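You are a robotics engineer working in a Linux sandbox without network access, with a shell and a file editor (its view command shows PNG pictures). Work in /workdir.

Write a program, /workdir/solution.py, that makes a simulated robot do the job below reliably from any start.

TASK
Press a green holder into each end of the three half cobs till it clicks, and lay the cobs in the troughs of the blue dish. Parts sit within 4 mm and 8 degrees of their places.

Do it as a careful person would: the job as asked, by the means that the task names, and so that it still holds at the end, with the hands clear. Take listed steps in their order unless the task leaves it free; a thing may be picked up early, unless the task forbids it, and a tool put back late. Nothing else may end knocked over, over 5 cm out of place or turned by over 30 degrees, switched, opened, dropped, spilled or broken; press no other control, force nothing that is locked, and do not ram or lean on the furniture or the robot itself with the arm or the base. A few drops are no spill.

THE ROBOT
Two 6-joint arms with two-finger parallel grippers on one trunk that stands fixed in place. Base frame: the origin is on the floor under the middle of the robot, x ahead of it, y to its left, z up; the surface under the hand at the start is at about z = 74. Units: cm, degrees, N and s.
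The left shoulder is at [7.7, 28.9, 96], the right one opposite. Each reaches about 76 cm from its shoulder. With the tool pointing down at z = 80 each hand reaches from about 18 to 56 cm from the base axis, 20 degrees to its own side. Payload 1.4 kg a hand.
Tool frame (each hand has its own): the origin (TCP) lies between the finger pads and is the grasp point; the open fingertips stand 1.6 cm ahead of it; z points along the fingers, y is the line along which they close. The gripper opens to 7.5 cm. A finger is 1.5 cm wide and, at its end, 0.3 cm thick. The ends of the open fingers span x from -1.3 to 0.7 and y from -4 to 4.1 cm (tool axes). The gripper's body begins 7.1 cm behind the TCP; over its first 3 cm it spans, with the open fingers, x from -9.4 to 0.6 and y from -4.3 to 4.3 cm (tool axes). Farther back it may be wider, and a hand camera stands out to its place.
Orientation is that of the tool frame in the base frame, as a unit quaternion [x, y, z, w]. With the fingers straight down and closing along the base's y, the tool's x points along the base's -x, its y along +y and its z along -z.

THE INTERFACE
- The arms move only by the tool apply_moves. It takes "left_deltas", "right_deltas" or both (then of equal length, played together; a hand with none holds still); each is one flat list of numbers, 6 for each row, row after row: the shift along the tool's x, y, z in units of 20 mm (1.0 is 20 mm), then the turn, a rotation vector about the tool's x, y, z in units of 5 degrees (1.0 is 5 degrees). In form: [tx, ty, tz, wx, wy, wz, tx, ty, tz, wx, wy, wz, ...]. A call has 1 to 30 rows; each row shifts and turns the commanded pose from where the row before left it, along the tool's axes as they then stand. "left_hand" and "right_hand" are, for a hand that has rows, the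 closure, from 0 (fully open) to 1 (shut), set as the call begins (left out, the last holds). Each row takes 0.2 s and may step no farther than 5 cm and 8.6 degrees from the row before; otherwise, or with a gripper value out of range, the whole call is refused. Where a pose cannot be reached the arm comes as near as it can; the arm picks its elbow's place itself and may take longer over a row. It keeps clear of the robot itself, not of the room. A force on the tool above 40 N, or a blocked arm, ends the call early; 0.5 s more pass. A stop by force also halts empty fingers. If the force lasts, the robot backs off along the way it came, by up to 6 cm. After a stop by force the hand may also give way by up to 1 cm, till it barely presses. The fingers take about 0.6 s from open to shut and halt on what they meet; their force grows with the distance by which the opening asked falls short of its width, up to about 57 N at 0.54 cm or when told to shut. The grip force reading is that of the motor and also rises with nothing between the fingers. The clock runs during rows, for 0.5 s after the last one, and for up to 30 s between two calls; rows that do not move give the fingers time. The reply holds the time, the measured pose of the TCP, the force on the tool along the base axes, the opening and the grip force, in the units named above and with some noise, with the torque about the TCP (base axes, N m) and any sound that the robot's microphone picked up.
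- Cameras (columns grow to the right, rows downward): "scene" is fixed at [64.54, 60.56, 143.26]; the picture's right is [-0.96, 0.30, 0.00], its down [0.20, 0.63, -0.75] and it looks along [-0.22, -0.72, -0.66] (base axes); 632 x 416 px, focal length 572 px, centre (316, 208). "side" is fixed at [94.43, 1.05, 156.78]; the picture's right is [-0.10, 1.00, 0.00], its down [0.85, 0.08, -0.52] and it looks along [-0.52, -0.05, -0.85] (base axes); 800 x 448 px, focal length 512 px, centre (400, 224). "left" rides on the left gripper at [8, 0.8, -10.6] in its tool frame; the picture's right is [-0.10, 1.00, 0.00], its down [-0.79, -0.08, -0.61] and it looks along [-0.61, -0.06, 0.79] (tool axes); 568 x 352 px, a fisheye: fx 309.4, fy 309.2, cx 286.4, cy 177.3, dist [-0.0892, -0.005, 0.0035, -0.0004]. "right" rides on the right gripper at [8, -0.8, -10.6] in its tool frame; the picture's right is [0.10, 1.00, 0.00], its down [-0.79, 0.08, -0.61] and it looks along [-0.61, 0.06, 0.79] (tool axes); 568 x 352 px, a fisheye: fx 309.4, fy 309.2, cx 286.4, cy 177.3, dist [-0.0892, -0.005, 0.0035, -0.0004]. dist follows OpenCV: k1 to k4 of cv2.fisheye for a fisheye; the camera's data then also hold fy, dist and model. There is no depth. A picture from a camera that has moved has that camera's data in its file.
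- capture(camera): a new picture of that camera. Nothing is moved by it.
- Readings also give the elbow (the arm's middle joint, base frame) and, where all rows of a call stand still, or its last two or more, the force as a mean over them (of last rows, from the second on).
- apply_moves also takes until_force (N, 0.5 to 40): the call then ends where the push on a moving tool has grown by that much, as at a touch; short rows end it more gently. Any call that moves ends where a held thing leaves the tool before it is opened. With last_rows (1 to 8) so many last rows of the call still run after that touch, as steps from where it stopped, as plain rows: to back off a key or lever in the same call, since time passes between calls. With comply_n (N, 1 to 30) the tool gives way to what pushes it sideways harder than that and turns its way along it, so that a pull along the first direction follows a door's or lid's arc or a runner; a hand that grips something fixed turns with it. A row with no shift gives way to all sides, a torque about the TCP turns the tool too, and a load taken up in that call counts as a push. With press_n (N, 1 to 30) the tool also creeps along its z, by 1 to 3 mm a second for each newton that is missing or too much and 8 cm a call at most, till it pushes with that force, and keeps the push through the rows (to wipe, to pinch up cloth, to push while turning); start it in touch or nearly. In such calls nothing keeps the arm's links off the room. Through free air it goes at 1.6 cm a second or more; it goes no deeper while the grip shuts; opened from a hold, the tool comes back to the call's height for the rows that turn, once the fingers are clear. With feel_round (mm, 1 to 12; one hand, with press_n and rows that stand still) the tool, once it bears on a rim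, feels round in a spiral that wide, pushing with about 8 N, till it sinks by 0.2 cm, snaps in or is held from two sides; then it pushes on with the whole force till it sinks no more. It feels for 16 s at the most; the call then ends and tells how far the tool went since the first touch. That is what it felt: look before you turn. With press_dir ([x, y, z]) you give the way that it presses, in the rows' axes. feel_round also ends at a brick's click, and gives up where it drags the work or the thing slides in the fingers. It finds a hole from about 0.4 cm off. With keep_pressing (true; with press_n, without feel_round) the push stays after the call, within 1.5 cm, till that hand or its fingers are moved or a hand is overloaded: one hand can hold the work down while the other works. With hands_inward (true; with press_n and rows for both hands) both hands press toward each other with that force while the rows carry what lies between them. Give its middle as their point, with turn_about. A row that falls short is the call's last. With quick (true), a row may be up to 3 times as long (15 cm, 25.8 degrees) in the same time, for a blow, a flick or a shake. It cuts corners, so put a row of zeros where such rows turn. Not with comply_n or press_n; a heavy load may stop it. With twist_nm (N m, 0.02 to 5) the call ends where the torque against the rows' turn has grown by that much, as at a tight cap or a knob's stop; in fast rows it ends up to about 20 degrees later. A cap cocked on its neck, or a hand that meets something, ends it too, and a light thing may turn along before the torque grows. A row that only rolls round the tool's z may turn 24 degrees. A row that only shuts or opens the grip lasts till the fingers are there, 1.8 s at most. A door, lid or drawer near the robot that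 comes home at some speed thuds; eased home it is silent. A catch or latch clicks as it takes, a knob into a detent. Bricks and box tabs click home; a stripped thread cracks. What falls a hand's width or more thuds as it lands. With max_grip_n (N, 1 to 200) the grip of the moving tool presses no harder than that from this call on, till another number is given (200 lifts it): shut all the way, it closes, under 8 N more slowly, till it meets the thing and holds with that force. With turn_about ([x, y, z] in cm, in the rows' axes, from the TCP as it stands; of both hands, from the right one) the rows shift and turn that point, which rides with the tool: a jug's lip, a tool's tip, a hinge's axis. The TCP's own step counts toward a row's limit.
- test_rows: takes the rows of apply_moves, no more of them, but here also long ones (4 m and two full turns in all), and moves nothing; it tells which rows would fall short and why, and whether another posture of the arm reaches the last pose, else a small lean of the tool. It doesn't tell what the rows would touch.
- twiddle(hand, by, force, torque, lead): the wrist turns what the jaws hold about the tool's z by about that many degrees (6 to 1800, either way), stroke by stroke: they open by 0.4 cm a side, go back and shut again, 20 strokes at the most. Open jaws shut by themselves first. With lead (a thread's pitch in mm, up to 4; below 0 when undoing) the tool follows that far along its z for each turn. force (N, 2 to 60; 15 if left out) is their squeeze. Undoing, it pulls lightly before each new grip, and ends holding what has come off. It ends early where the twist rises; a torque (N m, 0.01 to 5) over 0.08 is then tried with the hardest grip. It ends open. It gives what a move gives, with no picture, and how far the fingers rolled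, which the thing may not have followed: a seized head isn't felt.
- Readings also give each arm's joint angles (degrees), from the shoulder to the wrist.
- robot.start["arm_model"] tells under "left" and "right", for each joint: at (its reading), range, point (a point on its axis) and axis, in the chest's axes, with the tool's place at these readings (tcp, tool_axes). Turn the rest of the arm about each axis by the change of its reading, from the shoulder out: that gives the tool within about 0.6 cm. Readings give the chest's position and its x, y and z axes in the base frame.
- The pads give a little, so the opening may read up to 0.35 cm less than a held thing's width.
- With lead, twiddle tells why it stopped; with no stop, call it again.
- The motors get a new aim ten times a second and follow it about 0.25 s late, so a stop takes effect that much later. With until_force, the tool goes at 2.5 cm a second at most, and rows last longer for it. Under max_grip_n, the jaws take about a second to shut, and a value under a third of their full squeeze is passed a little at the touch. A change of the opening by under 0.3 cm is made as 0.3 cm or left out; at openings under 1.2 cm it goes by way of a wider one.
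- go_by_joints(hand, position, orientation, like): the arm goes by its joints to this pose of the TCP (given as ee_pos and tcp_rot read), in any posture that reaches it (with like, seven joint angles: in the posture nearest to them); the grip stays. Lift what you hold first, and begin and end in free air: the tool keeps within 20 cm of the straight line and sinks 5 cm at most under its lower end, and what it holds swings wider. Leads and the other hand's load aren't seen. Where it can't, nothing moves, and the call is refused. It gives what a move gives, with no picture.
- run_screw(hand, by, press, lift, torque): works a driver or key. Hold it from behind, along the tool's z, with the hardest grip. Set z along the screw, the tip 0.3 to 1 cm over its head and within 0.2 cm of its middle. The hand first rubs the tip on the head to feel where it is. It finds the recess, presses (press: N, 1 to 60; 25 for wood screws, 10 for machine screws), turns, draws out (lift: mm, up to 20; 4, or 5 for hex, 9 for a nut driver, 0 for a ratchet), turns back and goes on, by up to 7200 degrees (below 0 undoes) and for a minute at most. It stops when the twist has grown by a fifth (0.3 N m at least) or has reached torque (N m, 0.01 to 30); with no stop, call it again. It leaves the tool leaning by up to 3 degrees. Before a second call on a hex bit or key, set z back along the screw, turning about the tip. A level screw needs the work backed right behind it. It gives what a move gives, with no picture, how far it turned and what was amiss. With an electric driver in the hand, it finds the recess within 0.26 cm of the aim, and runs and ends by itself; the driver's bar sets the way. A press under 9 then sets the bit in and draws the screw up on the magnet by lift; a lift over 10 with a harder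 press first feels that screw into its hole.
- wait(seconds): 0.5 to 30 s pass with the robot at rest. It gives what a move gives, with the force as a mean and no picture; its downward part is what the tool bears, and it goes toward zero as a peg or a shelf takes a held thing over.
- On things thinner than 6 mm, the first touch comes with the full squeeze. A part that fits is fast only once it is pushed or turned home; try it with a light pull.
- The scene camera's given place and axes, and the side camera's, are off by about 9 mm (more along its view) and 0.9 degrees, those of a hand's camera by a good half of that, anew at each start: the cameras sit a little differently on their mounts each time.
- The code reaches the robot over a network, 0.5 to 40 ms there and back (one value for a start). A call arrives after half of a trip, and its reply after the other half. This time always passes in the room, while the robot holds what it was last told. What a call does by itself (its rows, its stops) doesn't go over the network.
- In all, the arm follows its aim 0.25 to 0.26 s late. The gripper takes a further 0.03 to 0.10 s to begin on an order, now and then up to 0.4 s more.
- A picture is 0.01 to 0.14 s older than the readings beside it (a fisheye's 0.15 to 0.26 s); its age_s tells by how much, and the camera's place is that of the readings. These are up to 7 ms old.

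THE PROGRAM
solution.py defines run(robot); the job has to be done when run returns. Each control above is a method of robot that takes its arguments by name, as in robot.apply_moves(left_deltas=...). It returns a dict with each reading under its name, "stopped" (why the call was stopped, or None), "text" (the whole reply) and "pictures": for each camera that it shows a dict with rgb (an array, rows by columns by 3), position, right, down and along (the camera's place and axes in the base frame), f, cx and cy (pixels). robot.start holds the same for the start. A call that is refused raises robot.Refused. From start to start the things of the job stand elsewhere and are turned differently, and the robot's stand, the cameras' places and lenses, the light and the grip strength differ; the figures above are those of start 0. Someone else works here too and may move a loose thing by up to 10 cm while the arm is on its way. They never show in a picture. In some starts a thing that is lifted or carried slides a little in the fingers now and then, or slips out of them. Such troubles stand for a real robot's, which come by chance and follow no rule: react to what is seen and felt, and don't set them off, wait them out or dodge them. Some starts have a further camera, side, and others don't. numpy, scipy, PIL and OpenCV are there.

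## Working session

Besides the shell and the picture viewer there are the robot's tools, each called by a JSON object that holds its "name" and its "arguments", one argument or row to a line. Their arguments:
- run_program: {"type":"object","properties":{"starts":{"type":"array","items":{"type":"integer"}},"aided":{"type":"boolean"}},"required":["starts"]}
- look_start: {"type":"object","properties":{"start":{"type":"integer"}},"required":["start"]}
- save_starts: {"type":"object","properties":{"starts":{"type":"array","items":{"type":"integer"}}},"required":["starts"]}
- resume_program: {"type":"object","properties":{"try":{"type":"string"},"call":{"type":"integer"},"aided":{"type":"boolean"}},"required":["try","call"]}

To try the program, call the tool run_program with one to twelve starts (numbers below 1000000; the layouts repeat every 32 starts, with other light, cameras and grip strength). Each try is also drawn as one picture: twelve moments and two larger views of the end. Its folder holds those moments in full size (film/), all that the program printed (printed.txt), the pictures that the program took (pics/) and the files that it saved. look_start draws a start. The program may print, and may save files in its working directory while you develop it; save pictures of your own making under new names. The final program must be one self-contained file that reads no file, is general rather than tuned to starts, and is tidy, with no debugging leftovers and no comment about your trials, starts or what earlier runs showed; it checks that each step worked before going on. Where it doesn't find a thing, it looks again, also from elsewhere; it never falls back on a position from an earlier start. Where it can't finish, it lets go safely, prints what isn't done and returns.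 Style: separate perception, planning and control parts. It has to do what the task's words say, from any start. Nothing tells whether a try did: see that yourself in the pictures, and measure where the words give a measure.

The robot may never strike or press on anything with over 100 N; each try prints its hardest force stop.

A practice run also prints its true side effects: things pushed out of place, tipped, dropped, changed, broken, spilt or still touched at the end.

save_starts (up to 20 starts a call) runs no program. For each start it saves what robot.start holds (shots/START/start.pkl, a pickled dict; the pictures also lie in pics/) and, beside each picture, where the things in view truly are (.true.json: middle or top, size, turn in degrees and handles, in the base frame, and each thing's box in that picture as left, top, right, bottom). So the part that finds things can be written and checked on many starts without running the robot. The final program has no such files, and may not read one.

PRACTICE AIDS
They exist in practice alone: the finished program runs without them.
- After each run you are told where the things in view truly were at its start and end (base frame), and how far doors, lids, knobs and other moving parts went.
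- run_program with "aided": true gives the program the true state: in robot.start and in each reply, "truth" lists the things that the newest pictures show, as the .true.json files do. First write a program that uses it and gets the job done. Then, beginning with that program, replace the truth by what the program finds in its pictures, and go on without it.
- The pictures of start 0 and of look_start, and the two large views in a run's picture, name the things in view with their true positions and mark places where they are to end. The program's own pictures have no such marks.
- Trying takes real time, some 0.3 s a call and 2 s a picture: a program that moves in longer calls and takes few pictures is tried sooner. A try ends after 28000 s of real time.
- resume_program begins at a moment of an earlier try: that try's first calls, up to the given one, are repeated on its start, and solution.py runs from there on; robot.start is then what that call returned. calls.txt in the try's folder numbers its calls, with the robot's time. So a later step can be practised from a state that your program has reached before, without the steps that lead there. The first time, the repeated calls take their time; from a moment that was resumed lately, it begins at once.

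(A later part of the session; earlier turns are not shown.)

```bash
cd /workdir && cat parts/p3_plan.py
```

```text
# ======================================================================================
# Planning: grips, places, meetings of the hands and the ways between them
# ======================================================================================

HOVER = 5.0             # height above a grip or a place from which the hand comes straight down
STANDOFF = 6.0          # how far out of its seat a holder starts, and the open hand ends
ROOMY = 1.2             # gap kept on the way
JOINT_LEVERS = np.array([45, 45, 35, 22, 18, 12])
PRESS_FORCE = 27.0
SERVO_LAG_LIMIT = .46   # a joint that lags its aim by much more counts as blocked
PIN_AXIS_ROLLS = (np.pi / 2, -np.pi / 2)


class Grips:
    """Ways to grip a lying thing: tool poses in its frame, with the opening to come in with.

    A row holds: the side of the tool (along its x) to which the thing's +x points, how far the
    fingers slant toward that +x, where along the axis they grip, how far the hand leans round
    the axis, a half turn of the thing or none, the opening, and a penalty.
    """

    def __init__(self, rows, depth):
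        self.rows, self.depth = rows, depth
        side, self.slant, along, lean, turned, self.opening, self.penalty = rows.T
        slant, lean = self.slant * DEG, lean * DEG
        down_x, down_z = -side * np.sin(slant), np.cos(slant)
        deep = depth - np.abs(np.sin(lean)) * self.opening / 2
        back = (deep - .485 * np.abs(down_x)) / (.5 * down_x + down_z)
        self.tools = (rot(Z, turned * np.pi) @ shift(along) @ rot(X, lean) @ rot(Y, -slant) @ rot(Z, np.pi * (side > 0))
                      @ rot(Y, np.pi) @ shift(back / 2 - TIP[X], 0, back - TIP[Z]))

    def only(self, mask):
        return Grips(self.rows[mask], self.depth)


def grip_rows(side, slants, best, alongs, leans, turns, openings):
    rows = grid([side], slants, alongs, leans, turns, openings)
    penalty = (abs(rows[:, 1] - best) / 25 + abs(rows[:, 2] - alongs[0]) + abs(rows[:, 3]) / 10
               + (openings[0] - rows[:, 5]) / 2)
    return np.c_[rows, penalty]


PRESS_GRIPS = Grips(np.r_[grip_rows(-1, (20, 27, 34, 40), 25, (-.3,), (0,), (0,), (4, 2.9)),
                          grip_rows(1, (0, 10, 20, 30), 15, (-.5,), (0,), (0,), (4, 2.9))], .65)
COB_GRIPS = Grips(grip_rows(-1, (0, 8, 15, 22, 30), 12, (0,), (0,), (0, 1), (6.6, 5.6)), .9)
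CARRY_GRIPS = {
    HOLDER: Grips(np.concatenate([grip_rows(side, (-42, -35, -25, -12, 0, 12, 25, 35, 42), 0, (0, -.9, .9),
                                            (0, -12, 12), (0,), (3.6, 2.7)) for side in (-1, 1)]), .65),
    COB: Grips(grip_rows(-1, (-30, -15, 0, 15, 30, 40), 10, (0, -2, 2), (0, -12, 12), (0, 1), (6.6, 5.6)), 1.5)}


@dataclass
class Grip:
    tool: np.ndarray
    opening: float
    slant: float
    score: float


@dataclass
class Meeting:
    """Where the cob is held for a press, and the seat of the holder in the cob's frame."""
    cob: np.ndarray
    seat: np.ndarray


class Planner:
    def __init__(self, scene):
        self.scene = scene
        self.random = np.random.default_rng(0)

    # ---- what is free

    def obstacles(self, ignore=()):
        lying = [thing for thing in self.scene.things if thing.arm is None and thing not in ignore]
        return TORSO + self.scene.fixtures + [body for thing in lying for body in thing.bodies()]

    def reach_of(self, arm, joints=None, opening=None, loaded=True):
        """The bodies of an arm and of what it carries."""
        bodies = arm.bodies(joints, opening)
        if loaded and arm.load:
            bodies += arm.load.bodies(arm.tool(joints) @ arm.load.pose.value)
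        return bodies

    def gaps(self, balls, obstacles):
        """Least gap from the obstacles, the table, what may lie beside the parts and the room beyond."""
        height = balls[..., Z] - balls[..., 3] - TABLE
        beside = np.maximum(height - 3, 3.5 - self.scene.outside(balls, self.scene.patch))
        room = -self.scene.outside(balls, self.scene.fence) - balls[..., 3]
        return np.minimum(np.minimum(np.minimum(height, beside), room).min(-1), clearance(balls, obstacles))

    def rate(self, arm, tools, openings, obstacles, lift=HOVER):
        """Score for coming straight down to each tool pose; -inf where that cannot be done."""
        joints = arm.solve(shift(z=np.array([0, lift / 2, lift]))[:, None] @ tools)
        slack = arm.slack(joints).min(0)
        score = np.full(len(tools), -np.inf)
        able = np.flatnonzero(slack > 3 * DEG)
        if able.size:
            gap = self.gaps(balls_of(arm.bodies(joints[:, able], openings[able])), obstacles).min(0)
            score[able] = np.where(gap > .08, np.minimum(slack[able] / DEG, 18) / 9 + 4 * np.minimum(gap, .3), -np.inf)
        return score

    # ---- grips and places

    def grips(self, arm, thing, grips, place=None):
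        """The grips by which the arm can take a thing, or leave it at a place, best first."""
        place = thing.place() if place is None else place
        tools = upright(place) @ grips.tools
        score = self.rate(arm, tools, grips.opening, self.obstacles([thing])) - grips.penalty
        return [Grip(grips.tools[k], grips.opening[k], grips.slant[k], score[k])
                for k in np.argsort(-score) if np.isfinite(score[k])]

    def laying_grips(self, arm, cob, trough):
        """The cob grips whose slant also allows the arm to lay the cob in the trough."""
        narrow = COB_GRIPS.only(COB_GRIPS.opening < 6)
        slants = [grip.slant for grip in self.grips(arm, cob, narrow, shift(z=.35) @ trough)]
        return COB_GRIPS.only(np.isin(COB_GRIPS.slant, slants))

    def best_place(self, arm, places, opening):
        """The place, of several, at which the arm can best leave what it holds."""
        tools = places @ inverse(arm.load.pose.value)
        score = self.rate(arm, shift(z=.35) @ tools, np.full(len(tools), opening), self.obstacles())
        return places[np.argmax(score)] if np.isfinite(score.max()) else None

    def free_spots(self, thing):
        """Poses on the table among the parts at which a thing would lie free, and their gaps."""
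        spots = self.scene.patch_points(2.0)
        turns = np.arange(24) * 15 * DEG
        poses = (shift(*spots.T, TABLE + thing.kind.half_size[Z])[:, None] @ rot(Z, turns)).reshape(-1, 4, 4)
        balls = balls_of(thing.bodies(poses))
        gap = clearance(balls, self.obstacles([thing]))
        free = (gap > 1.5) & (self.scene.outside(balls, self.scene.patch).max(-1) < -1)
        return poses[free], gap[free]

    def staging(self, thing, giver, tools, taker, wanted):
        """A free spot to which the giver, by one of its tool poses, can bring a thing for the taker.

        Returns the index of the tool pose and the spot, or None.
        """
        spots, gap = self.free_spots(thing)
        if not len(spots) or not len(tools) or not len(wanted.tools):
            return None
        ease = lambda arm, poses: np.minimum(arm.slack(arm.solve(spots[:, None] @ poses)) / DEG, 20) / 9
        wide = wanted.only(wanted.opening == wanted.opening.max())
        giving = ease(giver, tools) - .15 * np.arange(len(tools))
        distance = np.linalg.norm(spots[:, :2, 3] - thing.place()[:2, 3], axis=1)
        score = (ease(taker, wide.tools) - wide.penalty).max(1) + giving.max(1) + gap / 3 - distance / 40
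        opening = np.array([2 * thing.kind.half_size[Y] + 1.2])
        for k in np.argsort(-score)[:240:3]:
            for j in np.argsort(-giving[k])[:3]:
                tool = shift(z=.15) @ spots[k] @ tools[j]
                if np.isfinite(self.rate(giver, tool[None], opening, self.obstacles([thing]))[0]):
                    taken = self.grips(taker, thing, wanted, spots[k])
                    if taken and taken[0].score > 1:
                        return j, spots[k]
        return None

    def relay(self, thing, taker, wanted):
        """(arm, grip, spot): a move of the thing after which the taker can grip it as wanted, or is nearer to that."""
        carry = CARRY_GRIPS[thing.kind]
        options = [(arm, self.grips(arm, thing, carry)) for arm in self.scene.arms]
        options = sorted([option for option in options if option[1]], key=lambda option: -option[1][0].score)
        for second_hand in (False, True):
            for giver, grips in options:
                grips = list({(grip.slant, grip.tool[0, 0] > 0): grip for grip in grips[::-1]}.values())
                grips.sort(key=lambda grip: -grip.score)
                tools = np.array([grip.tool for grip in grips[:8]])
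                goal = (giver, carry.only(carry.penalty < .5)) if second_hand else (taker, wanted)
                found = None if second_hand and grips[0].score > 2 else self.staging(thing, giver, tools, *goal)
                if found:
                    return giver, grips[found[0]], found[1]
        return None

    def drag(self, holder):
        """(arm, tool pose, pull): shut fingertips on top of a holder that is beyond any grip, and their way back."""
        obstacles = self.obstacles([holder])
        place = holder.place()
        turns = grid(np.arange(40, 66, 4), (-15, 0, 15), np.arange(-112, 113, 16)) * DEG
        best, best_score = None, -np.inf
        for arm in self.scene.arms:
            way = place[:3, 3] - arm.root.value[:3, 3]
            azimuth = np.arctan2(way[Y], way[X])
            tip = place[:3, 3] + (0, 0, HOLDER.half_size[Z] + .15)
            tools = (shift(*tip) @ rot(Z, azimuth) @ rot(Y, np.pi - turns[:, 0]) @ rot(X, turns[:, 1])
                     @ rot(Z, turns[:, 2]) @ shift(*-TIP))
            start = self.rate(arm, tools, np.zeros(len(tools)), obstacles, 3)
            tools, start = tools[np.isfinite(start)], start[np.isfinite(start)]
            for length, swerve in grid((4, 7, 10), (0, -25, 25, -50, 50)) if len(tools) else ():
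                pull = -length * rot(Z, azimuth + swerve * DEG)[:3, X]
                steps = shift(*(np.linspace(.2, 1, 5)[:, None] * pull).T)
                balls = balls_of(holder.bodies(steps @ place))
                room = clearance(balls, obstacles)
                if room.min() < .2 or self.scene.outside(balls[-1], self.scene.patch).max() > 0:
                    continue
                score = np.min([start] + [self.rate(arm, step @ tools, np.zeros(len(tools)), obstacles, 3)
                                          for step in steps[2::2]], 0)
                score += min(room[-1], 2.5) + length * np.cos(swerve * DEG) / 4 - np.linalg.norm(way) / 5
                if score.max() > best_score:
                    best, best_score = (arm, tools[np.argmax(score)], pull), score.max()
        return best

    # ---- the order of the work

    def ready_holders(self, arm):
        """(holder, grip) pairs that the arm can take for pressing, those most in the way of the dish first."""
        dish = inverse(self.scene.dish.place())
        pairs = [(holder, self.grips(arm, holder, PRESS_GRIPS)) for holder in self.scene.loose(HOLDER)]
        pairs = [(holder, grips[0]) for holder, grips in pairs if grips]
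        return sorted(pairs, key=lambda pair: abs((dish @ pair[0].place())[X, 3]) / 8 - pair[1].score)

    def jobs(self):
        """(arm, cob, grips) for the cobs that are not done, cheapest first; the grips suit a free trough."""
        scene = self.scene
        cobs = [cob for cob in scene.loose(COB) if not scene.is_done(cob)]
        ready = {arm: len(self.ready_holders(scene.other(arm))) for arm in scene.arms}
        options = []
        for cob in cobs:
            for trough in scene.free_troughs(cob):
                usable = {arm: self.laying_grips(arm, cob, trough) for arm in scene.arms}
                usable = {arm: grips for arm, grips in usable.items() if len(grips.tools)}
                for arm, grips in usable.items():
                    direct = self.grips(arm, cob, grips)
                    cost = (max(0, 2 - len(cob.holders) - ready[arm]) + .6 * len(usable) - len(cob.holders)
                            + (-direct[0].score / 10 if direct else 1.5))
                    options.append((cost, arm, cob, grips))
        return [option[1:] for option in sorted(options, key=lambda option: option[0])]

    # ---- where the hands meet

    def meeting(self, cob_arm, pin_arm, ends, rolls=PIN_AXIS_ROLLS):
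        """Where the hands can bring holder and cob together and press hardest; (end, Meeting) or None."""
        cob, holder = cob_arm.load, pin_arm.load
        seats = [(end, socket(end) @ rot(X, roll)) for end in ends for roll in rolls]
        spots = self.scene.patch_points(2.0)
        count = 12000
        obstacles = self.obstacles()
        found = []
        for end, seat in seats:
            places = shift(*spots[self.random.integers(len(spots), size=count)].T,
                           self.random.uniform(TABLE + 6, TABLE + 24, count))
            places[:, :3, :3] = Rotation.random(count, random_state=self.random).as_matrix()
            for spread in (1, .5, 0):
                score, pairs = self.rate_meetings(cob_arm, pin_arm, places, seat, obstacles)
                order = np.argsort(-score)[:40]
                places, score, pairs = places[order], score[order], pairs[:, order]
                if spread:
                    steps = self.random.normal(size=(40 * 40, 6)) * spread * np.array([2.5] * 3 + [10 * DEG] * 3)
                    moved = shift(*steps[:, :3].T)
                    moved[:, :3, :3] = Rotation.from_rotvec(steps[:, 3:]).as_matrix()
                    places = np.r_[places, np.repeat(places, 40, 0) @ moved]
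            found += [(value, end, Meeting(place, seat), pairs[:, k])
                      for k, (value, place) in enumerate(zip(score, places)) if np.isfinite(value)]
        for _, end, meeting, (holding, seated, apart) in sorted(found, key=lambda entry: -entry[0]):
            way = np.linspace(seated, apart, 3)
            hand = balls_of(pin_arm.bodies(way, 3.5))
            if clearance(hand, cob_arm.bodies(holding)).min() > .9:
                return end, meeting
        return None

    def rate_meetings(self, cob_arm, pin_arm, places, seat, obstacles):
        """Scores of cob poses for a press, and the joints: cob arm, pin arm seated and pin arm apart."""
        in_hand = inverse(pin_arm.load.pose.value)
        seats = places @ seat
        joints = np.array([cob_arm.solve(places @ inverse(cob_arm.load.pose.value)), pin_arm.solve(seats @ in_hand),
                           pin_arm.solve(seats @ shift(-STANDOFF) @ in_hand)])
        arms = (cob_arm, pin_arm, pin_arm)
        slack = np.min([arm.slack(angles) for arm, angles in zip(arms, joints)], 0)
        able = np.flatnonzero((slack > 5 * DEG) & (self.scene.outside(places[:, :3, 3], self.scene.patch) < -2))
        score = np.full(len(places), -np.inf)
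        slack, lag = slack[able], np.zeros(len(able))
        for arm, angles, push in ((cob_arm, joints[0, able], -PRESS_FORCE), (pin_arm, joints[1, able], PRESS_FORCE)):
            give = joint_torques(arm.frames(angles), seats[able, :3, 3], push * seats[able, :3, X]) / STIFFNESS
            slack = np.minimum(slack, arm.slack(angles + give * (1 + FLEX_SHARE)) + 4 * DEG)
            lag = np.maximum(lag, np.abs(give).max(-1))
        travel = sum(self.distance(joints[k, able], arms[k].joints()) for k in (0, 2))
        score[able] = (np.minimum(slack / DEG, 20) / 8 - 25 * np.maximum(lag - SERVO_LAG_LIMIT, 0) - 2 * lag
                       - travel / 80 - (places[able, Z, 3] - TABLE) / 8)
        score[able[slack < 6 * DEG]] = -np.inf
        keep = np.argsort(-score)[:250]
        keep = keep[np.isfinite(score[keep])]
        balls = [balls_of(self.reach_of(arm, angles[keep])) for arm, angles in zip(arms, joints)]
        gap = np.min([self.gaps(some, obstacles) for some in balls], 0)
        thick = [some[:, :sum(len(solid.balls) for _, solid in cob_arm.links)] for some in balls[:2]]
        between = np.linalg.norm(thick[0][:, :, None, :3] - thick[1][:, None, :, :3], axis=-1)
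        between = (between - thick[0][:, :, None, 3] - thick[1][:, None, :, 3]).min((1, 2), initial=FAR)
        gap = np.minimum(gap - .5, between)
        result = np.full(len(places), -np.inf)
        result[keep] = score[keep] + np.minimum(gap, 2.5) - 20 * (gap < 1)
        return np.where(result > -15, result, -np.inf), joints

    # ---- ways

    @staticmethod
    def distance(first, second):
        return np.linalg.norm((first - second) * JOINT_LEVERS, axis=-1)

    def route(self, arm, goal):
        """Corners, in joint angles, of a free way to the goal; None if none is found."""
        start = arm.joints()
        obstacles = self.obstacles() + self.reach_of(self.scene.other(arm))
        gaps = lambda joints: self.gaps(balls_of(self.reach_of(arm, joints)), obstacles)
        ends = np.array([start, goal])
        end_gaps = gaps(ends)
        if end_gaps[1] < 0:
            return None

        def free(joints):
            allowed = (end_gaps - .15 + .08 * self.distance(joints[:, None], ends)).min(1)
            return gaps(joints) > np.minimum(ROOMY, allowed)

        def passable(first, second):
            return free(np.linspace(first, second, int(self.distance(first, second) / 1.2) + 2)).all()

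        if passable(start, goal):
            return ends
        lifted = arm.solve(shift(z=np.array([2, 5, 9]))[:, None] @ arm.tool(ends)).reshape(-1, 6)
        for spread in (8, 16, 30):
            along = np.clip(self.random.uniform(-.2, 1.2, (300, 1)), 0, 1)
            scatter = self.random.normal(size=(300, 6)) * self.random.uniform(.2, 1, (300, 1)) * spread / JOINT_LEVERS
            nodes = np.r_[lifted, start + along * (goal - start) + scatter]
            nodes = np.r_[ends, nodes[(arm.slack(nodes) > 2 * DEG) & free(nodes)][:90]]
            cost = self.distance(nodes[:, None], nodes) ** 1.1
            proven = set()
            for _ in range(250):
                before = dijkstra(cost, indices=1, return_predecessors=True)[1]
                if before[0] < 0:
                    break
                way = [0]
                while way[-1] != 1:
                    way.append(before[way[-1]])
                for a, b in zip(way, way[1:]):
                    if (a, b) not in proven and not passable(nodes[a], nodes[b]):
                        cost[a, b] = cost[b, a] = 0
                        break
                    proven.add((a, b))
                else:
                    return nodes[way]
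        return None

    def waiting_places(self, arm, needed):
        """Postures, nearest first, in which the arm keeps well clear of the bodies that the other arm needs."""
        spots = self.scene.patch_points(6.0)
        way = spots - arm.root.value[:2, 3]
        facing = rot(Z, np.arctan2(way[:, Y], way[:, X])) @ rot(Y, 165 * DEG)
        joints = arm.solve(np.concatenate([shift(*spots.T, TABLE + height) @ facing for height in (10, 17)]))
        joints = joints[arm.slack(joints) > 5 * DEG]
        if not arm.load:
            joints = np.r_[joints, [rest(arm)], [rest(arm) + (25 * DEG * arm.side, 0, 0, 0, 0, 0)]]
        balls = balls_of(self.reach_of(arm, joints))
        gap = clearance(balls, needed)
        cost = self.distance(joints, arm.joints()) - 25 * gap
        return [joints[k] for k in np.argsort(cost) if gap[k] > 2 and self.gaps(balls[k], self.obstacles()) > ROOMY]


def upright(place):
    """The pose of a lying thing, rolled about its axis till its y is level."""
    axis = place[:3, X]
    return shift(*place[:3, 3]) @ rot(Z, heading(place)) @ rot(Y, -np.arcsin(np.clip(axis[Z], -1, 1)))


def rest(arm):
    """A posture high up in front of the arm's own shoulder."""
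    return np.radians([5 * arm.side, 8, 88, 76, 0, 0])
```

```bash
cd /workdir && cat tools/lib.py tools/t_survey.py tools/truth.py tools/mock0.py src/base.py src/watchdog.py; cat solution.py | head -150
```

```text
import sys,pickle,time,json,glob,os
sys.path.insert(0,'/workdir/tools')
def load(parts=('p1_model','p2_see','p3_plan'),g=None):
    for p in parts:
        f=f'/workdir/parts/{p}.py';exec(compile(open(f).read(),f,'exec'),g)
load(g=globals())
np.set_printoptions(precision=2,suppress=True,linewidth=200)
from montage import montage
KIND={'corn dish':DISH,'half corn cob':COB,'corn holder':HOLDER}
def true_things(tr):
    out=[]
    for t in tr:
        if t['name'] in KIND:
            k=KIND[t['name']];T=shift(*t['centre'])@rot(Z,(t['yaw']+180*(k is HOLDER))*DEG)
            out.append((k,T@shift(-1.1) if k is HOLDER else T))
    return out
def compare(sc,tr):
    tt=true_things(tr);A=[];B=[]
    for t in sc.things:
        T=min((T for k,T in tt if k is t.kind),key=lambda T:np.linalg.norm((T-t.place())[:3,3]));A.append(t.place());B.append(T)
    A,B=np.array(A),np.array(B);a,b=A[:,:2,3],B[:,:2,3];ca,cb=a.mean(0),b.mean(0);za=(a-ca)@[1,1j];zb=(b-cb)@[1,1j];th=np.angle((zb*za.conj()).sum())
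    e=abs(za*np.exp(1j*th)-zb);per=np.array([360 if t.kind is HOLDER else 180 for t in sc.things]);dy=((heading(B)-heading(A)-th)/DEG+per/2)%per-per/2
    return cb-ca,th/DEG,e,dy
def draw(sc,p,rgb,S=2):
    im=cv2.resize(np.ascontiguousarray((255*(rgb[...,::-1]/255.)**.75).astype(np.uint8)),None,fx=S,fy=S,interpolation=cv2.INTER_CUBIC)
    _,tools=sc.place_robot(p)
    for thing,kind,place,slopes,screen in sc.marks(p,tools):
        c=p.contour(kind,place)
        if c is None: continue
        local,u,n,_=c;vis=p.within(u)&on_outline(kind,local)&~hidden(p.pose[:3,3],transform(place,local),screen,.12);off,ok=p.edges(kind,u,n,3)
        for a,v,o,k in zip(u,vis,off,ok):
            if v: cv2.circle(im,tuple(((a+.5)*S-.5).round().astype(int)),1,(255,0,255) if k and abs(o)<1.5 else (0,0,255),-1)
        if kind is HOLDER: cv2.drawMarker(im,tuple(((p.pixels(transform(place,np.array([[PIN_TIP,0,0]])))[0]+.5)*S-.5).clip(-9,9999).round().astype(int)),(255,255,0),0,7)
    return im
from lib import *
for run in('011_start7','011_start21','011_start14'):
    caps,tr=pickle.load(open(f'/workdir/runs/{run}/caps.pkl','rb'));st=pickle.load(open(f'/workdir/shots/{run[9:]}/start.pkl','rb'))
    t0=time.time();sc=Scene(st);pics=[]
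    use=caps[:2]+(caps[2:9]+caps[26:33] if len(caps)==50 else caps[2:10])
    for c in use:
        sc.read(c[1] or caps[2][1])
        if c[1] is None: sc.arms[0].readings=solve_joints(sc.arms[0].nominal_root,shift(34,34,100)@rot(Z,10*DEG)@rot(Y,np.pi))
        p=sc.picture(c[0],c[2]['pictures'][c[0]]);p.rgb=c[2]['pictures'][c[0]]['rgb'];pics.append(p)
    sc.find(DISH,pics[:2]);print(run,'dish',sc.dish.place()[:3,3],time.time()-t0)
    m=[]
    for p in pics: sc.observe(p);m.append(sc.dish.match)
    print(np.array(m),time.time()-t0)
    sc.find(COB,pics);sc.find(HOLDER,pics);print(len(sc.things),*compare(sc,tr),time.time()-t0)
    sc.start_over();sc.confirm(pics);print(len(sc.things),*compare(sc,tr),time.time()-t0);print('votes',np.array([t.pin_votes for t in sc.things]))
    sc.map_patch();sc.find_leaflet(pics);L=([t for t in tr if t['name']=='leaflet']+[dict(centre=[70,38],yaw=-90)])[0];F=shift(*L['centre'][:2],74)@rot(Z,L['yaw']*DEG)@shift(y=-9.65)
    print('leaflet',[to_step(inverse(F)@f[1]@rot(X,LEAFLET_LEAN))[[1,5]]/[1,DEG] for f in sc.fixtures],time.time()-t0)
    for a in sc.arms: print(a.name,to_step(inverse(a.nominal_root)@a.root.value)/[1,1,1,DEG,DEG,DEG],a.zero.value/DEG,to_step(inverse(sc.nominal_mounts[a.name])@sc.cameras[a.name].value)/[1,1,1,DEG,DEG,DEG])
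    if run=='011_start7': montage([draw(sc,p,p.rgb) for p in (pics[8],pics[-1])],'/workdir/out/a.png',1)
import json,pickle,glob,numpy as np
from scipy.spatial.transform import Rotation as Rot
from scipy.optimize import least_squares
def things(s):
    th={}
    for f in glob.glob(f'/workdir/shots/{s}/pics/*.true.json'):
        for t in json.load(open(f))['things']:
            th[(t['name'],tuple(t['centre']))]=t
    return list(th.values())
def camR(p): return np.array([p['right'],p['down'],p['along']],float).T
def proj(p,R,c,X):
    q=(X-c)@R
    if p.get('model')=='fisheye':
        r=np.hypot(q[:,0],q[:,1]);th=np.arctan2(r,q[:,2]);k=p['dist']
        td=th*(1+k[0]*th**2+k[1]*th**4+k[2]*th**6+k[3]*th**8)
        return np.c_[p['f']*td*q[:,0]/r+p['cx'],p['fy']*td*q[:,1]/r+p['cy']]
    return np.c_[p['f']*q[:,0]/q[:,2]+p['cx'],p['f']*q[:,1]/q[:,2]+p['cy']]
def corners(t):
    s=np.array(t['size'])
    if t['name']=='corn holder': s=s[::-1]
    C=np.array([[a,b,c] for a in(-.5,.5) for b in(-.5,.5) for c in(-.5,.5)])*s
    return Rot.from_euler('z',t['yaw'],degrees=True).apply(C)+t['centre']
def fitcam(p,T,shape):
    T=[t for t in T if 'box' in t and t['name'] in('corn holder','half corn cob','corn dish') and t['box'][0]>1 and t['box'][1]>1 and t['box'][2]<shape[1]-2 and t['box'][3]<shape[0]-2]
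    R0=camR(p);c0=np.array(p['position'])
    def res(x):
        R=Rot.from_rotvec(x[3:]).as_matrix()@R0;o=[]
        for t in T:
            u=proj(p,R,c0+x[:3],corners(t));o+=list(np.r_[u.min(0),u.max(0)]-t['box'])
        return np.array(o)
    if len(T)<3: return None
    r=least_squares(res,np.zeros(6),loss='soft_l1')
    return r.x,np.sqrt(np.mean(r.fun**2)),len(T),np.sqrt(np.mean(res(np.zeros(6))**2))
if __name__=='__main__':
    np.set_printoptions(precision=2,suppress=True,linewidth=200)
    for s in range(8):
        d=pickle.load(open(f'shots/{s}/start.pkl','rb'))
        for c,p in d['pictures'].items():
            r=fitcam(p,json.load(open(f'shots/{s}/pics/000_{c}.true.json'))['things'],p['rgb'].shape)
            if r: print(s,c,r[0][:3],np.degrees(r[0][3:]),'rms %.2f n %d rms0 %.1f'%r[1:])
import sys,pickle,time,os;sys.path.insert(0,'/workdir/tools');sys.path.insert(0,'/workdir/src')
from truth import things
from base import *
class Mock:
    def __init__(s,n):
        s.start=pickle.load(open(f'/workdir/shots/{n}/start.pkl','rb'));s.start['truth']=things(n);s.d=dict(s.start);s.n=0
    def apply_moves(s,**k):
        s.n+=1
        for a in('left','right'):
            if a+'_deltas' in k:
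                T=pose(Rot.from_quat(s.d[a+'_tcp_rot']).as_matrix(),s.d[a+'_ee_pos'])
                for r in np.reshape(k[a+'_deltas'],(-1,6)): T=T@pose(rm(r[3:]*5*D),r[:3]*2)
                K=Kin(a);q=K.ik(T)/D;s.d[a+'_ee_pos']=T[:3,3];s.d[a+'_tcp_rot']=Rot.from_matrix(T[:3,:3]).as_quat();s.d[a+'_joint angles']=[K.sg*q[0],q[1],0,q[2],q[3],90+K.sg*q[4],K.sg*q[5]]
        s.d["stopped"]=None;return dict(s.d)
    def capture(s,camera): s.d["stopped"]=None;return dict(s.d)
import runpy
os.chdir('/tmp')
for n in sys.argv[1:]:
    t=time.time();m=Mock(int(n));runpy.run_path('/workdir/solution.py')['run'](m);print(n,m.n,time.time()-t)
import numpy as np, cv2, pickle
from scipy.spatial.transform import Rotation as Rot
from scipy.optimize import least_squares
np.set_printoptions(precision=2,suppress=True,linewidth=200)
D=np.pi/180
def rx(a): c,s=np.cos(a),np.sin(a);return np.array([[1,0,0],[0,c,-s],[0,s,c]])
def ry(a): c,s=np.cos(a),np.sin(a);return np.array([[c,0,s],[0,1,0],[-s,0,c]])
def rz(a): c,s=np.cos(a),np.sin(a);return np.array([[c,-s,0],[s,c,0],[0,0,1]])
def pose(R,p):
    T=np.eye(4);T[:3,:3]=R;T[:3,3]=p;return T
def inv(T): return pose(T[:3,:3].T,-T[:3,:3].T@T[:3,3])
def rv(R): return Rot.from_matrix(R).as_rotvec()
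def rm(v): return Rot.from_rotvec(v).as_matrix()
L1=26.4;L2=np.hypot(6,24.5);EL=np.arctan2(6,24.5);L3=7.4;TOOL=np.array([4.4,0,16.63])
class Kin:
    def __init__(s,side):
        s.sg=-1 if side=='left' else 1
        s.o=np.array([6.,-30.*s.sg,96.])
    def from_read(s,j):
        j=np.radians(j);return np.array([s.sg*j[0],j[1],j[3],j[4],s.sg*(j[5]-np.pi/2),s.sg*j[6]])
    def chain(s,q):
        R1=rz(q[0]);p2=s.o+R1@[2,0,0];R2=R1@ry(q[1]);p3=p2+R2@[0,0,L1];R3=R2@ry(q[2]);p4=p3+R3@[-6,0,24.5]
        R4=R3@ry(q[3]);W=p4+R4@[0,0,L3];R6=R4@rx(q[4])@rz(q[5])
        return np.array([s.o,p2,p3,p4,W,W]),np.array([[0,0,1],R1[:,1],R1[:,1],R1[:,1],R4[:,0],R6[:,2]]),pose(R6,W+R6@TOOL)
    def fk(s,q): return s.chain(q)[2]
    def jac(s,q,pt=None):
        P,A,T=s.chain(q);pt=T[:3,3] if pt is None else pt
        return np.r_[np.cross(A,pt-P).T,A.T]
    def ik(s,T):
        R=T[:3,:3];W=T[:3,3]-R@TOOL-s.o;az=np.arctan2(W[1],W[0]);M=rz(-az)@R
        phi=np.arctan2(M[0,2],M[2,2])%(2*np.pi);a5=-np.arcsin(M[1,2]);a6=np.arctan2(M[1,0],M[1,1])
        r=np.hypot(W[0],W[1])-2-L3*np.sin(phi);z=W[2]-L3*np.cos(phi)
        c=(r*r+z*z-L1*L1-L2*L2)/(2*L1*L2)
        if abs(c)>1: return None
        b=np.arccos(c);q2=np.arctan2(r,z)-np.arctan2(L2*np.sin(b),L1+L2*np.cos(b));q3=b+EL
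        return np.array([az,q2,q3,phi-q2-q3,a5,a6])
LOG=[]
class Arm:
    def __init__(s,robot,side):
        s.r=robot;s.side=side;s.k=Kin(side);s.read(robot.start);s.cmd=s.T.copy()
    def read(s,d):
        n=s.side;s.last=d
        s.T=pose(Rot.from_quat(d[n+'_tcp_rot']).as_matrix(),d[n+'_ee_pos']);s.q=s.k.from_read(d[n+'_joint angles'])
        s.F=np.array(d[n+'_wrist_force']);s.M=np.array(d[n+'_wrist_torque']);s.open=d[n+'_opening'];s.ff=d[n+'_finger_force']
    def rows(s,path):
        out=[];c=s.cmd
        for T in path:
            d=inv(c)@T;out+=list(d[:3,3]/2)+list(rv(d[:3,:3])/D/5);c=T
        return [float(v) for v in out]
    def line(s,T,step=3.,ang=7.,n=None,A=None):
        A=s.cmd if A is None else A;v=rv(A[:3,:3].T@T[:3,:3])
        n=n or max(1,int(np.ceil(max(np.linalg.norm(T[:3,3]-A[:3,3])/step,np.linalg.norm(v)/D/ang))))
        return [pose(A[:3,:3]@rm(v*t),A[:3,3]+(T[:3,3]-A[:3,3])*t) for t in np.arange(1,n+1)/n]
    def jline(s,T,step=3.,ang=7.):
        a=s.k.ik(s.cmd);b=s.k.ik(T);n=1
        while True:
            P=[s.k.fk(a+(b-a)*t) for t in np.arange(0,n+1)/n]
            if all(np.linalg.norm(u[:3,3]-w[:3,3])<step and np.linalg.norm(rv(u[:3,:3].T@w[:3,:3]))<ang*D for u,w in zip(P,P[1:])): return P[1:]
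            n+=1
    def play(s,path,hand=None,**kw):
        for i in range(0,len(path),30):
            a={s.side+'_deltas':s.rows(path[i:i+30])}
            if hand is not None: a[s.side+'_hand']=hand
            d=s.r.apply_moves(**a,**kw);s.cmd=path[i:i+30][-1].copy();s.read(d)
            LOG.append((s.side,s.cmd.copy(),{k:v for k,v in d.items() if k!='pictures'}))
            if d['stopped']: print('STOP',d['stopped']);break
        return d
    def go(s,T,**kw): return s.play(s.jline(T),**kw)
    def lin(s,T,step=2.,**kw): return s.play(s.line(T,step),**kw)
    def show(s,tag=''):
        qc=s.k.ik(s.cmd)
        print(tag,s.side,'pos',s.T[:3,3],'err',s.T[:3,3]-s.cmd[:3,3],'dq',(s.q-qc)/D if qc is not None else None,'F',s.F,'M',s.M,'open',s.open,s.ff)
def down(yaw,p,tilt=0.):
    "tool -x points along yaw; tilt>0 leans the fingers toward that direction"
    return pose(rz(yaw*D)@ry((180-tilt)*D),p)
def truth(d,name): return [t for t in d['truth'] if t['name']==name]
def dump(name='log.pkl',extra=None): pickle.dump((LOG,extra),open(name,'wb'))
import os as _os, threading as _th, time as _time
def _watchdog(limit):
    def bark():
        _time.sleep(limit); print('WATCHDOG', flush=True); _os._exit(3)
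    _th.Thread(target=bark, daemon=True).start()
import os as _os, threading as _th, time as _time
def _watchdog(limit):
    def bark():
        _time.sleep(limit); print('WATCHDOG', flush=True); _os._exit(3)
    _th.Thread(target=bark, daemon=True).start()
import numpy as np, cv2, pickle
from scipy.spatial.transform import Rotation as Rot
from scipy.optimize import least_squares
np.set_printoptions(precision=2,suppress=True,linewidth=200)
D=np.pi/180
def rx(a): c,s=np.cos(a),np.sin(a);return np.array([[1,0,0],[0,c,-s],[0,s,c]])
def ry(a): c,s=np.cos(a),np.sin(a);return np.array([[c,0,s],[0,1,0],[-s,0,c]])
def rz(a): c,s=np.cos(a),np.sin(a);return np.array([[c,-s,0],[s,c,0],[0,0,1]])
def pose(R,p):
    T=np.eye(4);T[:3,:3]=R;T[:3,3]=p;return T
def inv(T): return pose(T[:3,:3].T,-T[:3,:3].T@T[:3,3])
def rv(R): return Rot.from_matrix(R).as_rotvec()
def rm(v): return Rot.from_rotvec(v).as_matrix()
L1=26.4;L2=np.hypot(6,24.5);EL=np.arctan2(6,24.5);L3=7.4;TOOL=np.array([4.4,0,16.63])
class Kin:
    def __init__(s,side):
        s.sg=-1 if side=='left' else 1
        s.o=np.array([6.,-30.*s.sg,96.])
    def from_read(s,j):
        j=np.radians(j);return np.array([s.sg*j[0],j[1],j[3],j[4],s.sg*(j[5]-np.pi/2),s.sg*j[6]])
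    def chain(s,q):
        R1=rz(q[0]);p2=s.o+R1@[2,0,0];R2=R1@ry(q[1]);p3=p2+R2@[0,0,L1];R3=R2@ry(q[2]);p4=p3+R3@[-6,0,24.5]
        R4=R3@ry(q[3]);W=p4+R4@[0,0,L3];R6=R4@rx(q[4])@rz(q[5])
        return np.array([s.o,p2,p3,p4,W,W]),np.array([[0,0,1],R1[:,1],R1[:,1],R1[:,1],R4[:,0],R6[:,2]]),pose(R6,W+R6@TOOL)
    def fk(s,q): return s.chain(q)[2]
    def jac(s,q,pt=None):
        P,A,T=s.chain(q);pt=T[:3,3] if pt is None else pt
        return np.r_[np.cross(A,pt-P).T,A.T]
    def ik(s,T):
        R=T[:3,:3];W=T[:3,3]-R@TOOL-s.o;az=np.arctan2(W[1],W[0]);M=rz(-az)@R
        phi=np.arctan2(M[0,2],M[2,2])%(2*np.pi);a5=-np.arcsin(M[1,2]);a6=np.arctan2(M[1,0],M[1,1])
        r=np.hypot(W[0],W[1])-2-L3*np.sin(phi);z=W[2]-L3*np.cos(phi)
        c=(r*r+z*z-L1*L1-L2*L2)/(2*L1*L2)
        if abs(c)>1: return None
        b=np.arccos(c);q2=np.arctan2(r,z)-np.arctan2(L2*np.sin(b),L1+L2*np.cos(b));q3=b+EL
        return np.array([az,q2,q3,phi-q2-q3,a5,a6])
LOG=[]
class Arm:
    def __init__(s,robot,side):
        s.r=robot;s.side=side;s.k=Kin(side);s.read(robot.start);s.cmd=s.T.copy()
    def read(s,d):
        n=s.side;s.last=d
        s.T=pose(Rot.from_quat(d[n+'_tcp_rot']).as_matrix(),d[n+'_ee_pos']);s.q=s.k.from_read(d[n+'_joint angles'])
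        s.F=np.array(d[n+'_wrist_force']);s.M=np.array(d[n+'_wrist_torque']);s.open=d[n+'_opening'];s.ff=d[n+'_finger_force']
    def rows(s,path):
        out=[];c=s.cmd
        for T in path:
            d=inv(c)@T;out+=list(d[:3,3]/2)+list(rv(d[:3,:3])/D/5);c=T
        return [float(v) for v in out]
    def line(s,T,step=3.,ang=7.,n=None,A=None):
        A=s.cmd if A is None else A;v=rv(A[:3,:3].T@T[:3,:3])
        n=n or max(1,int(np.ceil(max(np.linalg.norm(T[:3,3]-A[:3,3])/step,np.linalg.norm(v)/D/ang))))
        return [pose(A[:3,:3]@rm(v*t),A[:3,3]+(T[:3,3]-A[:3,3])*t) for t in np.arange(1,n+1)/n]
    def jline(s,T,step=3.,ang=7.):
        a=s.k.ik(s.cmd);b=s.k.ik(T);n=1
        while True:
            P=[s.k.fk(a+(b-a)*t) for t in np.arange(0,n+1)/n]
            if all(np.linalg.norm(u[:3,3]-w[:3,3])<step and np.linalg.norm(rv(u[:3,:3].T@w[:3,:3]))<ang*D for u,w in zip(P,P[1:])): return P[1:]
            n+=1
    def play(s,path,hand=None,**kw):
        for i in range(0,len(path),30):
            a={s.side+'_deltas':s.rows(path[i:i+30])}
            if hand is not None: a[s.side+'_hand']=hand
            d=s.r.apply_moves(**a,**kw);s.cmd=path[i:i+30][-1].copy();s.read(d)
            LOG.append((s.side,s.cmd.copy(),{k:v for k,v in d.items() if k!='pictures'}))
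            if d['stopped']: print('STOP',d['stopped']);break
        return d
    def go(s,T,**kw): return s.play(s.jline(T),**kw)
    def lin(s,T,step=2.,**kw): return s.play(s.line(T,step),**kw)
    def show(s,tag=''):
        qc=s.k.ik(s.cmd)
        print(tag,s.side,'pos',s.T[:3,3],'err',s.T[:3,3]-s.cmd[:3,3],'dq',(s.q-qc)/D if qc is not None else None,'F',s.F,'M',s.M,'open',s.open,s.ff)
def down(yaw,p,tilt=0.):
    "tool -x points along yaw; tilt>0 leans the fingers toward that direction"
    return pose(rz(yaw*D)@ry((180-tilt)*D),p)
def truth(d,name): return [t for t in d['truth'] if t['name']==name]
def dump(name='log.pkl',extra=None): pickle.dump((LOG,extra),open(name,'wb'))
def vrot(axis,a):
    a=np.asarray(a,float);c,s=np.cos(a),np.sin(a);R=np.zeros(a.shape+(3,3));i,j=(axis+1)%3,(axis+2)%3
    R[...,axis,axis]=1;R[...,i,i]=R[...,j,j]=c;R[...,i,j]=-s;R[...,j,i]=s;return R
def vpose(R,p):
    p=np.asarray(p,float);sh=np.broadcast_shapes(R.shape[:-2],p.shape[:-1]);T=np.zeros(sh+(4,4));T[...,:3,:3]=R;T[...,:3,3]=p;T[...,3,3]=1;return T
def vinv(T):
    Rt=np.swapaxes(T[...,:3,:3],-1,-2);return vpose(Rt,-(Rt@T[...,:3,3:])[...,0])
LO=np.radians([-140,-88,EL/D,-88,-88,-118]);HI=np.radians([140,118,175,88,88,118])
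def vik(k,T):
    R=T[...,:3,:3];W=T[...,:3,3]-R@TOOL-k.o;az=np.arctan2(W[...,1],W[...,0]);M=vrot(2,-az)@R
    phi=np.arctan2(M[...,0,2],M[...,2,2])%(2*np.pi);a5=-np.arcsin(np.clip(M[...,1,2],-1,1));a6=np.arctan2(M[...,1,0],M[...,1,1])
    r=np.hypot(W[...,0],W[...,1])-2-L3*np.sin(phi);z=W[...,2]-L3*np.cos(phi)
    c=(r*r+z*z-L1*L1-L2*L2)/(2*L1*L2)
    b=np.where(c<=1,np.arccos(np.clip(c,-1,1)),-np.sqrt(np.abs(c-1)));q2=np.arctan2(r,z)-np.arctan2(L2*np.sin(b),L1+L2*np.cos(b));q3=b+EL
    q=np.stack([az,q2,q3,phi-q2-q3,a5,a6],-1)
    return q,np.minimum(q-LO,HI-q).min(-1)
def hand_spheres(k,w):
    f=np.array([(0.3,0.2,1.3,0.3),(-0.4,0.2,1.0,0.3),(0.2,0.3,0.3,0.45),(-0.9,0.3,0.1,0.45),(0,0.5,-1.5,0.7),(-1.8,0.5,-1.5,0.7),(-0.3,0.9,-3.6,1.0),(-2.3,0.8,-3.6,1.0),(-4.2,0.8,-3.8,1.0)]+[(x,1.3,-6,1.4) for x in(-0.6,-3,-5.6,-8.2)])
    f=f+[0,w/2,0,0]
    b=[(x,y,-8.2,1.6) for x in(-0.8,-4.4,-8) for y in(-3.2,0,3.2)]+[(-4.4,0,-11,3.4),(-4.4,0,-14,3.2),(-4.4,0,-17,3.3),(-8,0,-11.5,1.6),(1,0,-11.2,.8),(3.5,0,-11.2,.9),(6,0,-11.2,1.1),(8.7,-.85*k.sg,-11.5,1.7)]
    return np.r_[f,f*[1,-1,1,1],b]
def vspheres(k,q,w):
    R1=vrot(2,q[...,0]);p2=k.o+R1@[2,0,0];R2=R1@vrot(1,q[...,1]);p3=p2+R2@[0,0,L1];R3=R2@vrot(1,q[...,2]);p4=p3+R3@[-6,0,24.5]
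    R4=R3@vrot(1,q[...,3]);W=p4+R4@[0,0,L3];R6=R4@vrot(0,q[...,4])@vrot(2,q[...,5]);tcp=W+R6@TOOL
    H=hand_spheres(k,w);P=tcp[...,None,:]+H[:,:3]@np.swapaxes(R6,-1,-2)
    A=[p4,p4+R4@[-6.2,0,7.4]]+[p3+R3@[-6,0,z] for z in(0,6,12,18)]+[p2+R2@[0,0,z] for z in(6,13,20,26.4)]
    return np.concatenate([P,np.stack(A,-2)],-2),np.r_[H[:,3],4.2,3.8,[4.]*8]
def run(robot):
    _watchdog(900)
    A={s:Arm(robot,s) for s in('left','right')};caps=[];rng=np.random.default_rng(1);L,R=A['left'],A['right']
    park={'left':down(10,[34,34,100]),'right':down(0,[32,-24,100])}
    for s in A: A[s].go(park[s])
    qp={s:A[s].k.ik(park[s]) for s in A};N=200000
    for view,w in(((0,1,0),0),((0,-1,0),1),((1,0,0),.5),((-1,0,0),0),((0,0,-1),0),((0,.8,-.6),0)):
        qR=np.radians(rng.uniform([0,-20,40,-70,-70,-110],[70,70,150,70,70,110],(N,6)))
        k=R.k;R1=vrot(2,qR[:,0]);R2=R1@vrot(1,qR[:,1]);R3=R2@vrot(1,qR[:,2]);R4=R3@vrot(1,qR[:,3]);R6=R4@vrot(0,qR[:,4])@vrot(2,qR[:,5])
        tcp=k.o+R1@[2,0,0]+R2@[0,0,L1]+R3@[-6,0,24.5]+R4@[0,0,L3]+R6@TOOL;v=R6@np.array(view,float);tg=tcp+R6@[-1,0,-2.5]
        a=rng.normal(size=(N,3));x=np.cross(a,v);x/=np.linalg.norm(x,axis=1)[:,None];RL=np.stack([x,np.cross(v,x),v],-1)@ry(17*D)
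        TL=vpose(RL,tg-v*23-RL@[8,.8,-10.6]);qL,m=vik(L.k,TL)
        for i in np.argsort(v[:,2])[((m>.15)&(tcp[:,0]>28)&(tcp[:,0]<50)&(tcp[:,2]>84)&(tcp[:,2]<105)&(abs(tcp[:,1])<14))[np.argsort(v[:,2])]][:600]:
            t=np.linspace(0,1,12)[:,None];PL,rL=vspheres(L.k,qp['left']+(qL[i]-qp['left'])*t,7.5);PR,rR=vspheres(R.k,qp['right']+(qR[i]-qp['right'])*t,7.5)
            if min((PL[...,2]-rL).min(),(PR[...,2]-rR).min())<81.5 or min((PL[:,:43,0]-rL[:43]).min(),(PR[:,:43,0]-rR[:43]).min())<19: continue
            if (np.linalg.norm(PL[:,:,None]-PR[-1],axis=-1)-rL[:,None]-rR).min()>2: break
        else: print('none',view);continue
        print(view,v[i]);TR=vpose(R6[i],tcp[i]);R.play(R.jline(TR)+[TR]*2,hand=w);L.play(L.jline(TL[i])+[TL[i]]*2)
        caps.append((L.last,robot.capture(camera='left')));L.go(park['left']);R.go(park['right'])
    pickle.dump(caps,open('caps.pkl','wb'))
    K=np.array([80,80,80,10,10,10.])
    for name,RR,p in(('q4',rz(-19*D)@ry(122*D)@rz(100*D),[55,13,75.2]),('q5',rz(-19*D)@ry(175*D)@rx(-58*D)@rz(-90*D)@rz(np.pi/2)@rz(0),[50,13,75.2]),('vert',rz(-19*D)@ry(165*D),[54,14,75.5])):
        if name=='q5': RR=rz(-8*D)@ry(160*D)@rx(50*D);p=[48,13,75.5]
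        T=pose(RR,p);q=L.k.ik(T);up=pose(RR,np.add(p,[0,0,12]));print(name,q/D);L.play(L.jline(up),hand=1.);L.lin(T);c=T
        for F in range(4,42,2):
            J=L.k.jac(q,T[:3,3]+T[:3,:3]@[0,0,1.5])[:3]/100;qc=q+J.T@[0,0,-F]/K;c=L.k.fk(qc)
            d=L.play(L.line(c,n=2)+[c]*2)
            if F%8==0 or d['stopped']: print(F,'dq',(qc-L.q)/D,'dist %.1f'%np.linalg.norm(c[:3,3]-L.T[:3,3]),'moved',L.T[:3,3]-p,'F',L.F,flush=True)
            if d['stopped']: print(d['text'][:300]);L.cmd=L.T.copy();break
        L.lin(T);L.lin(up)
```

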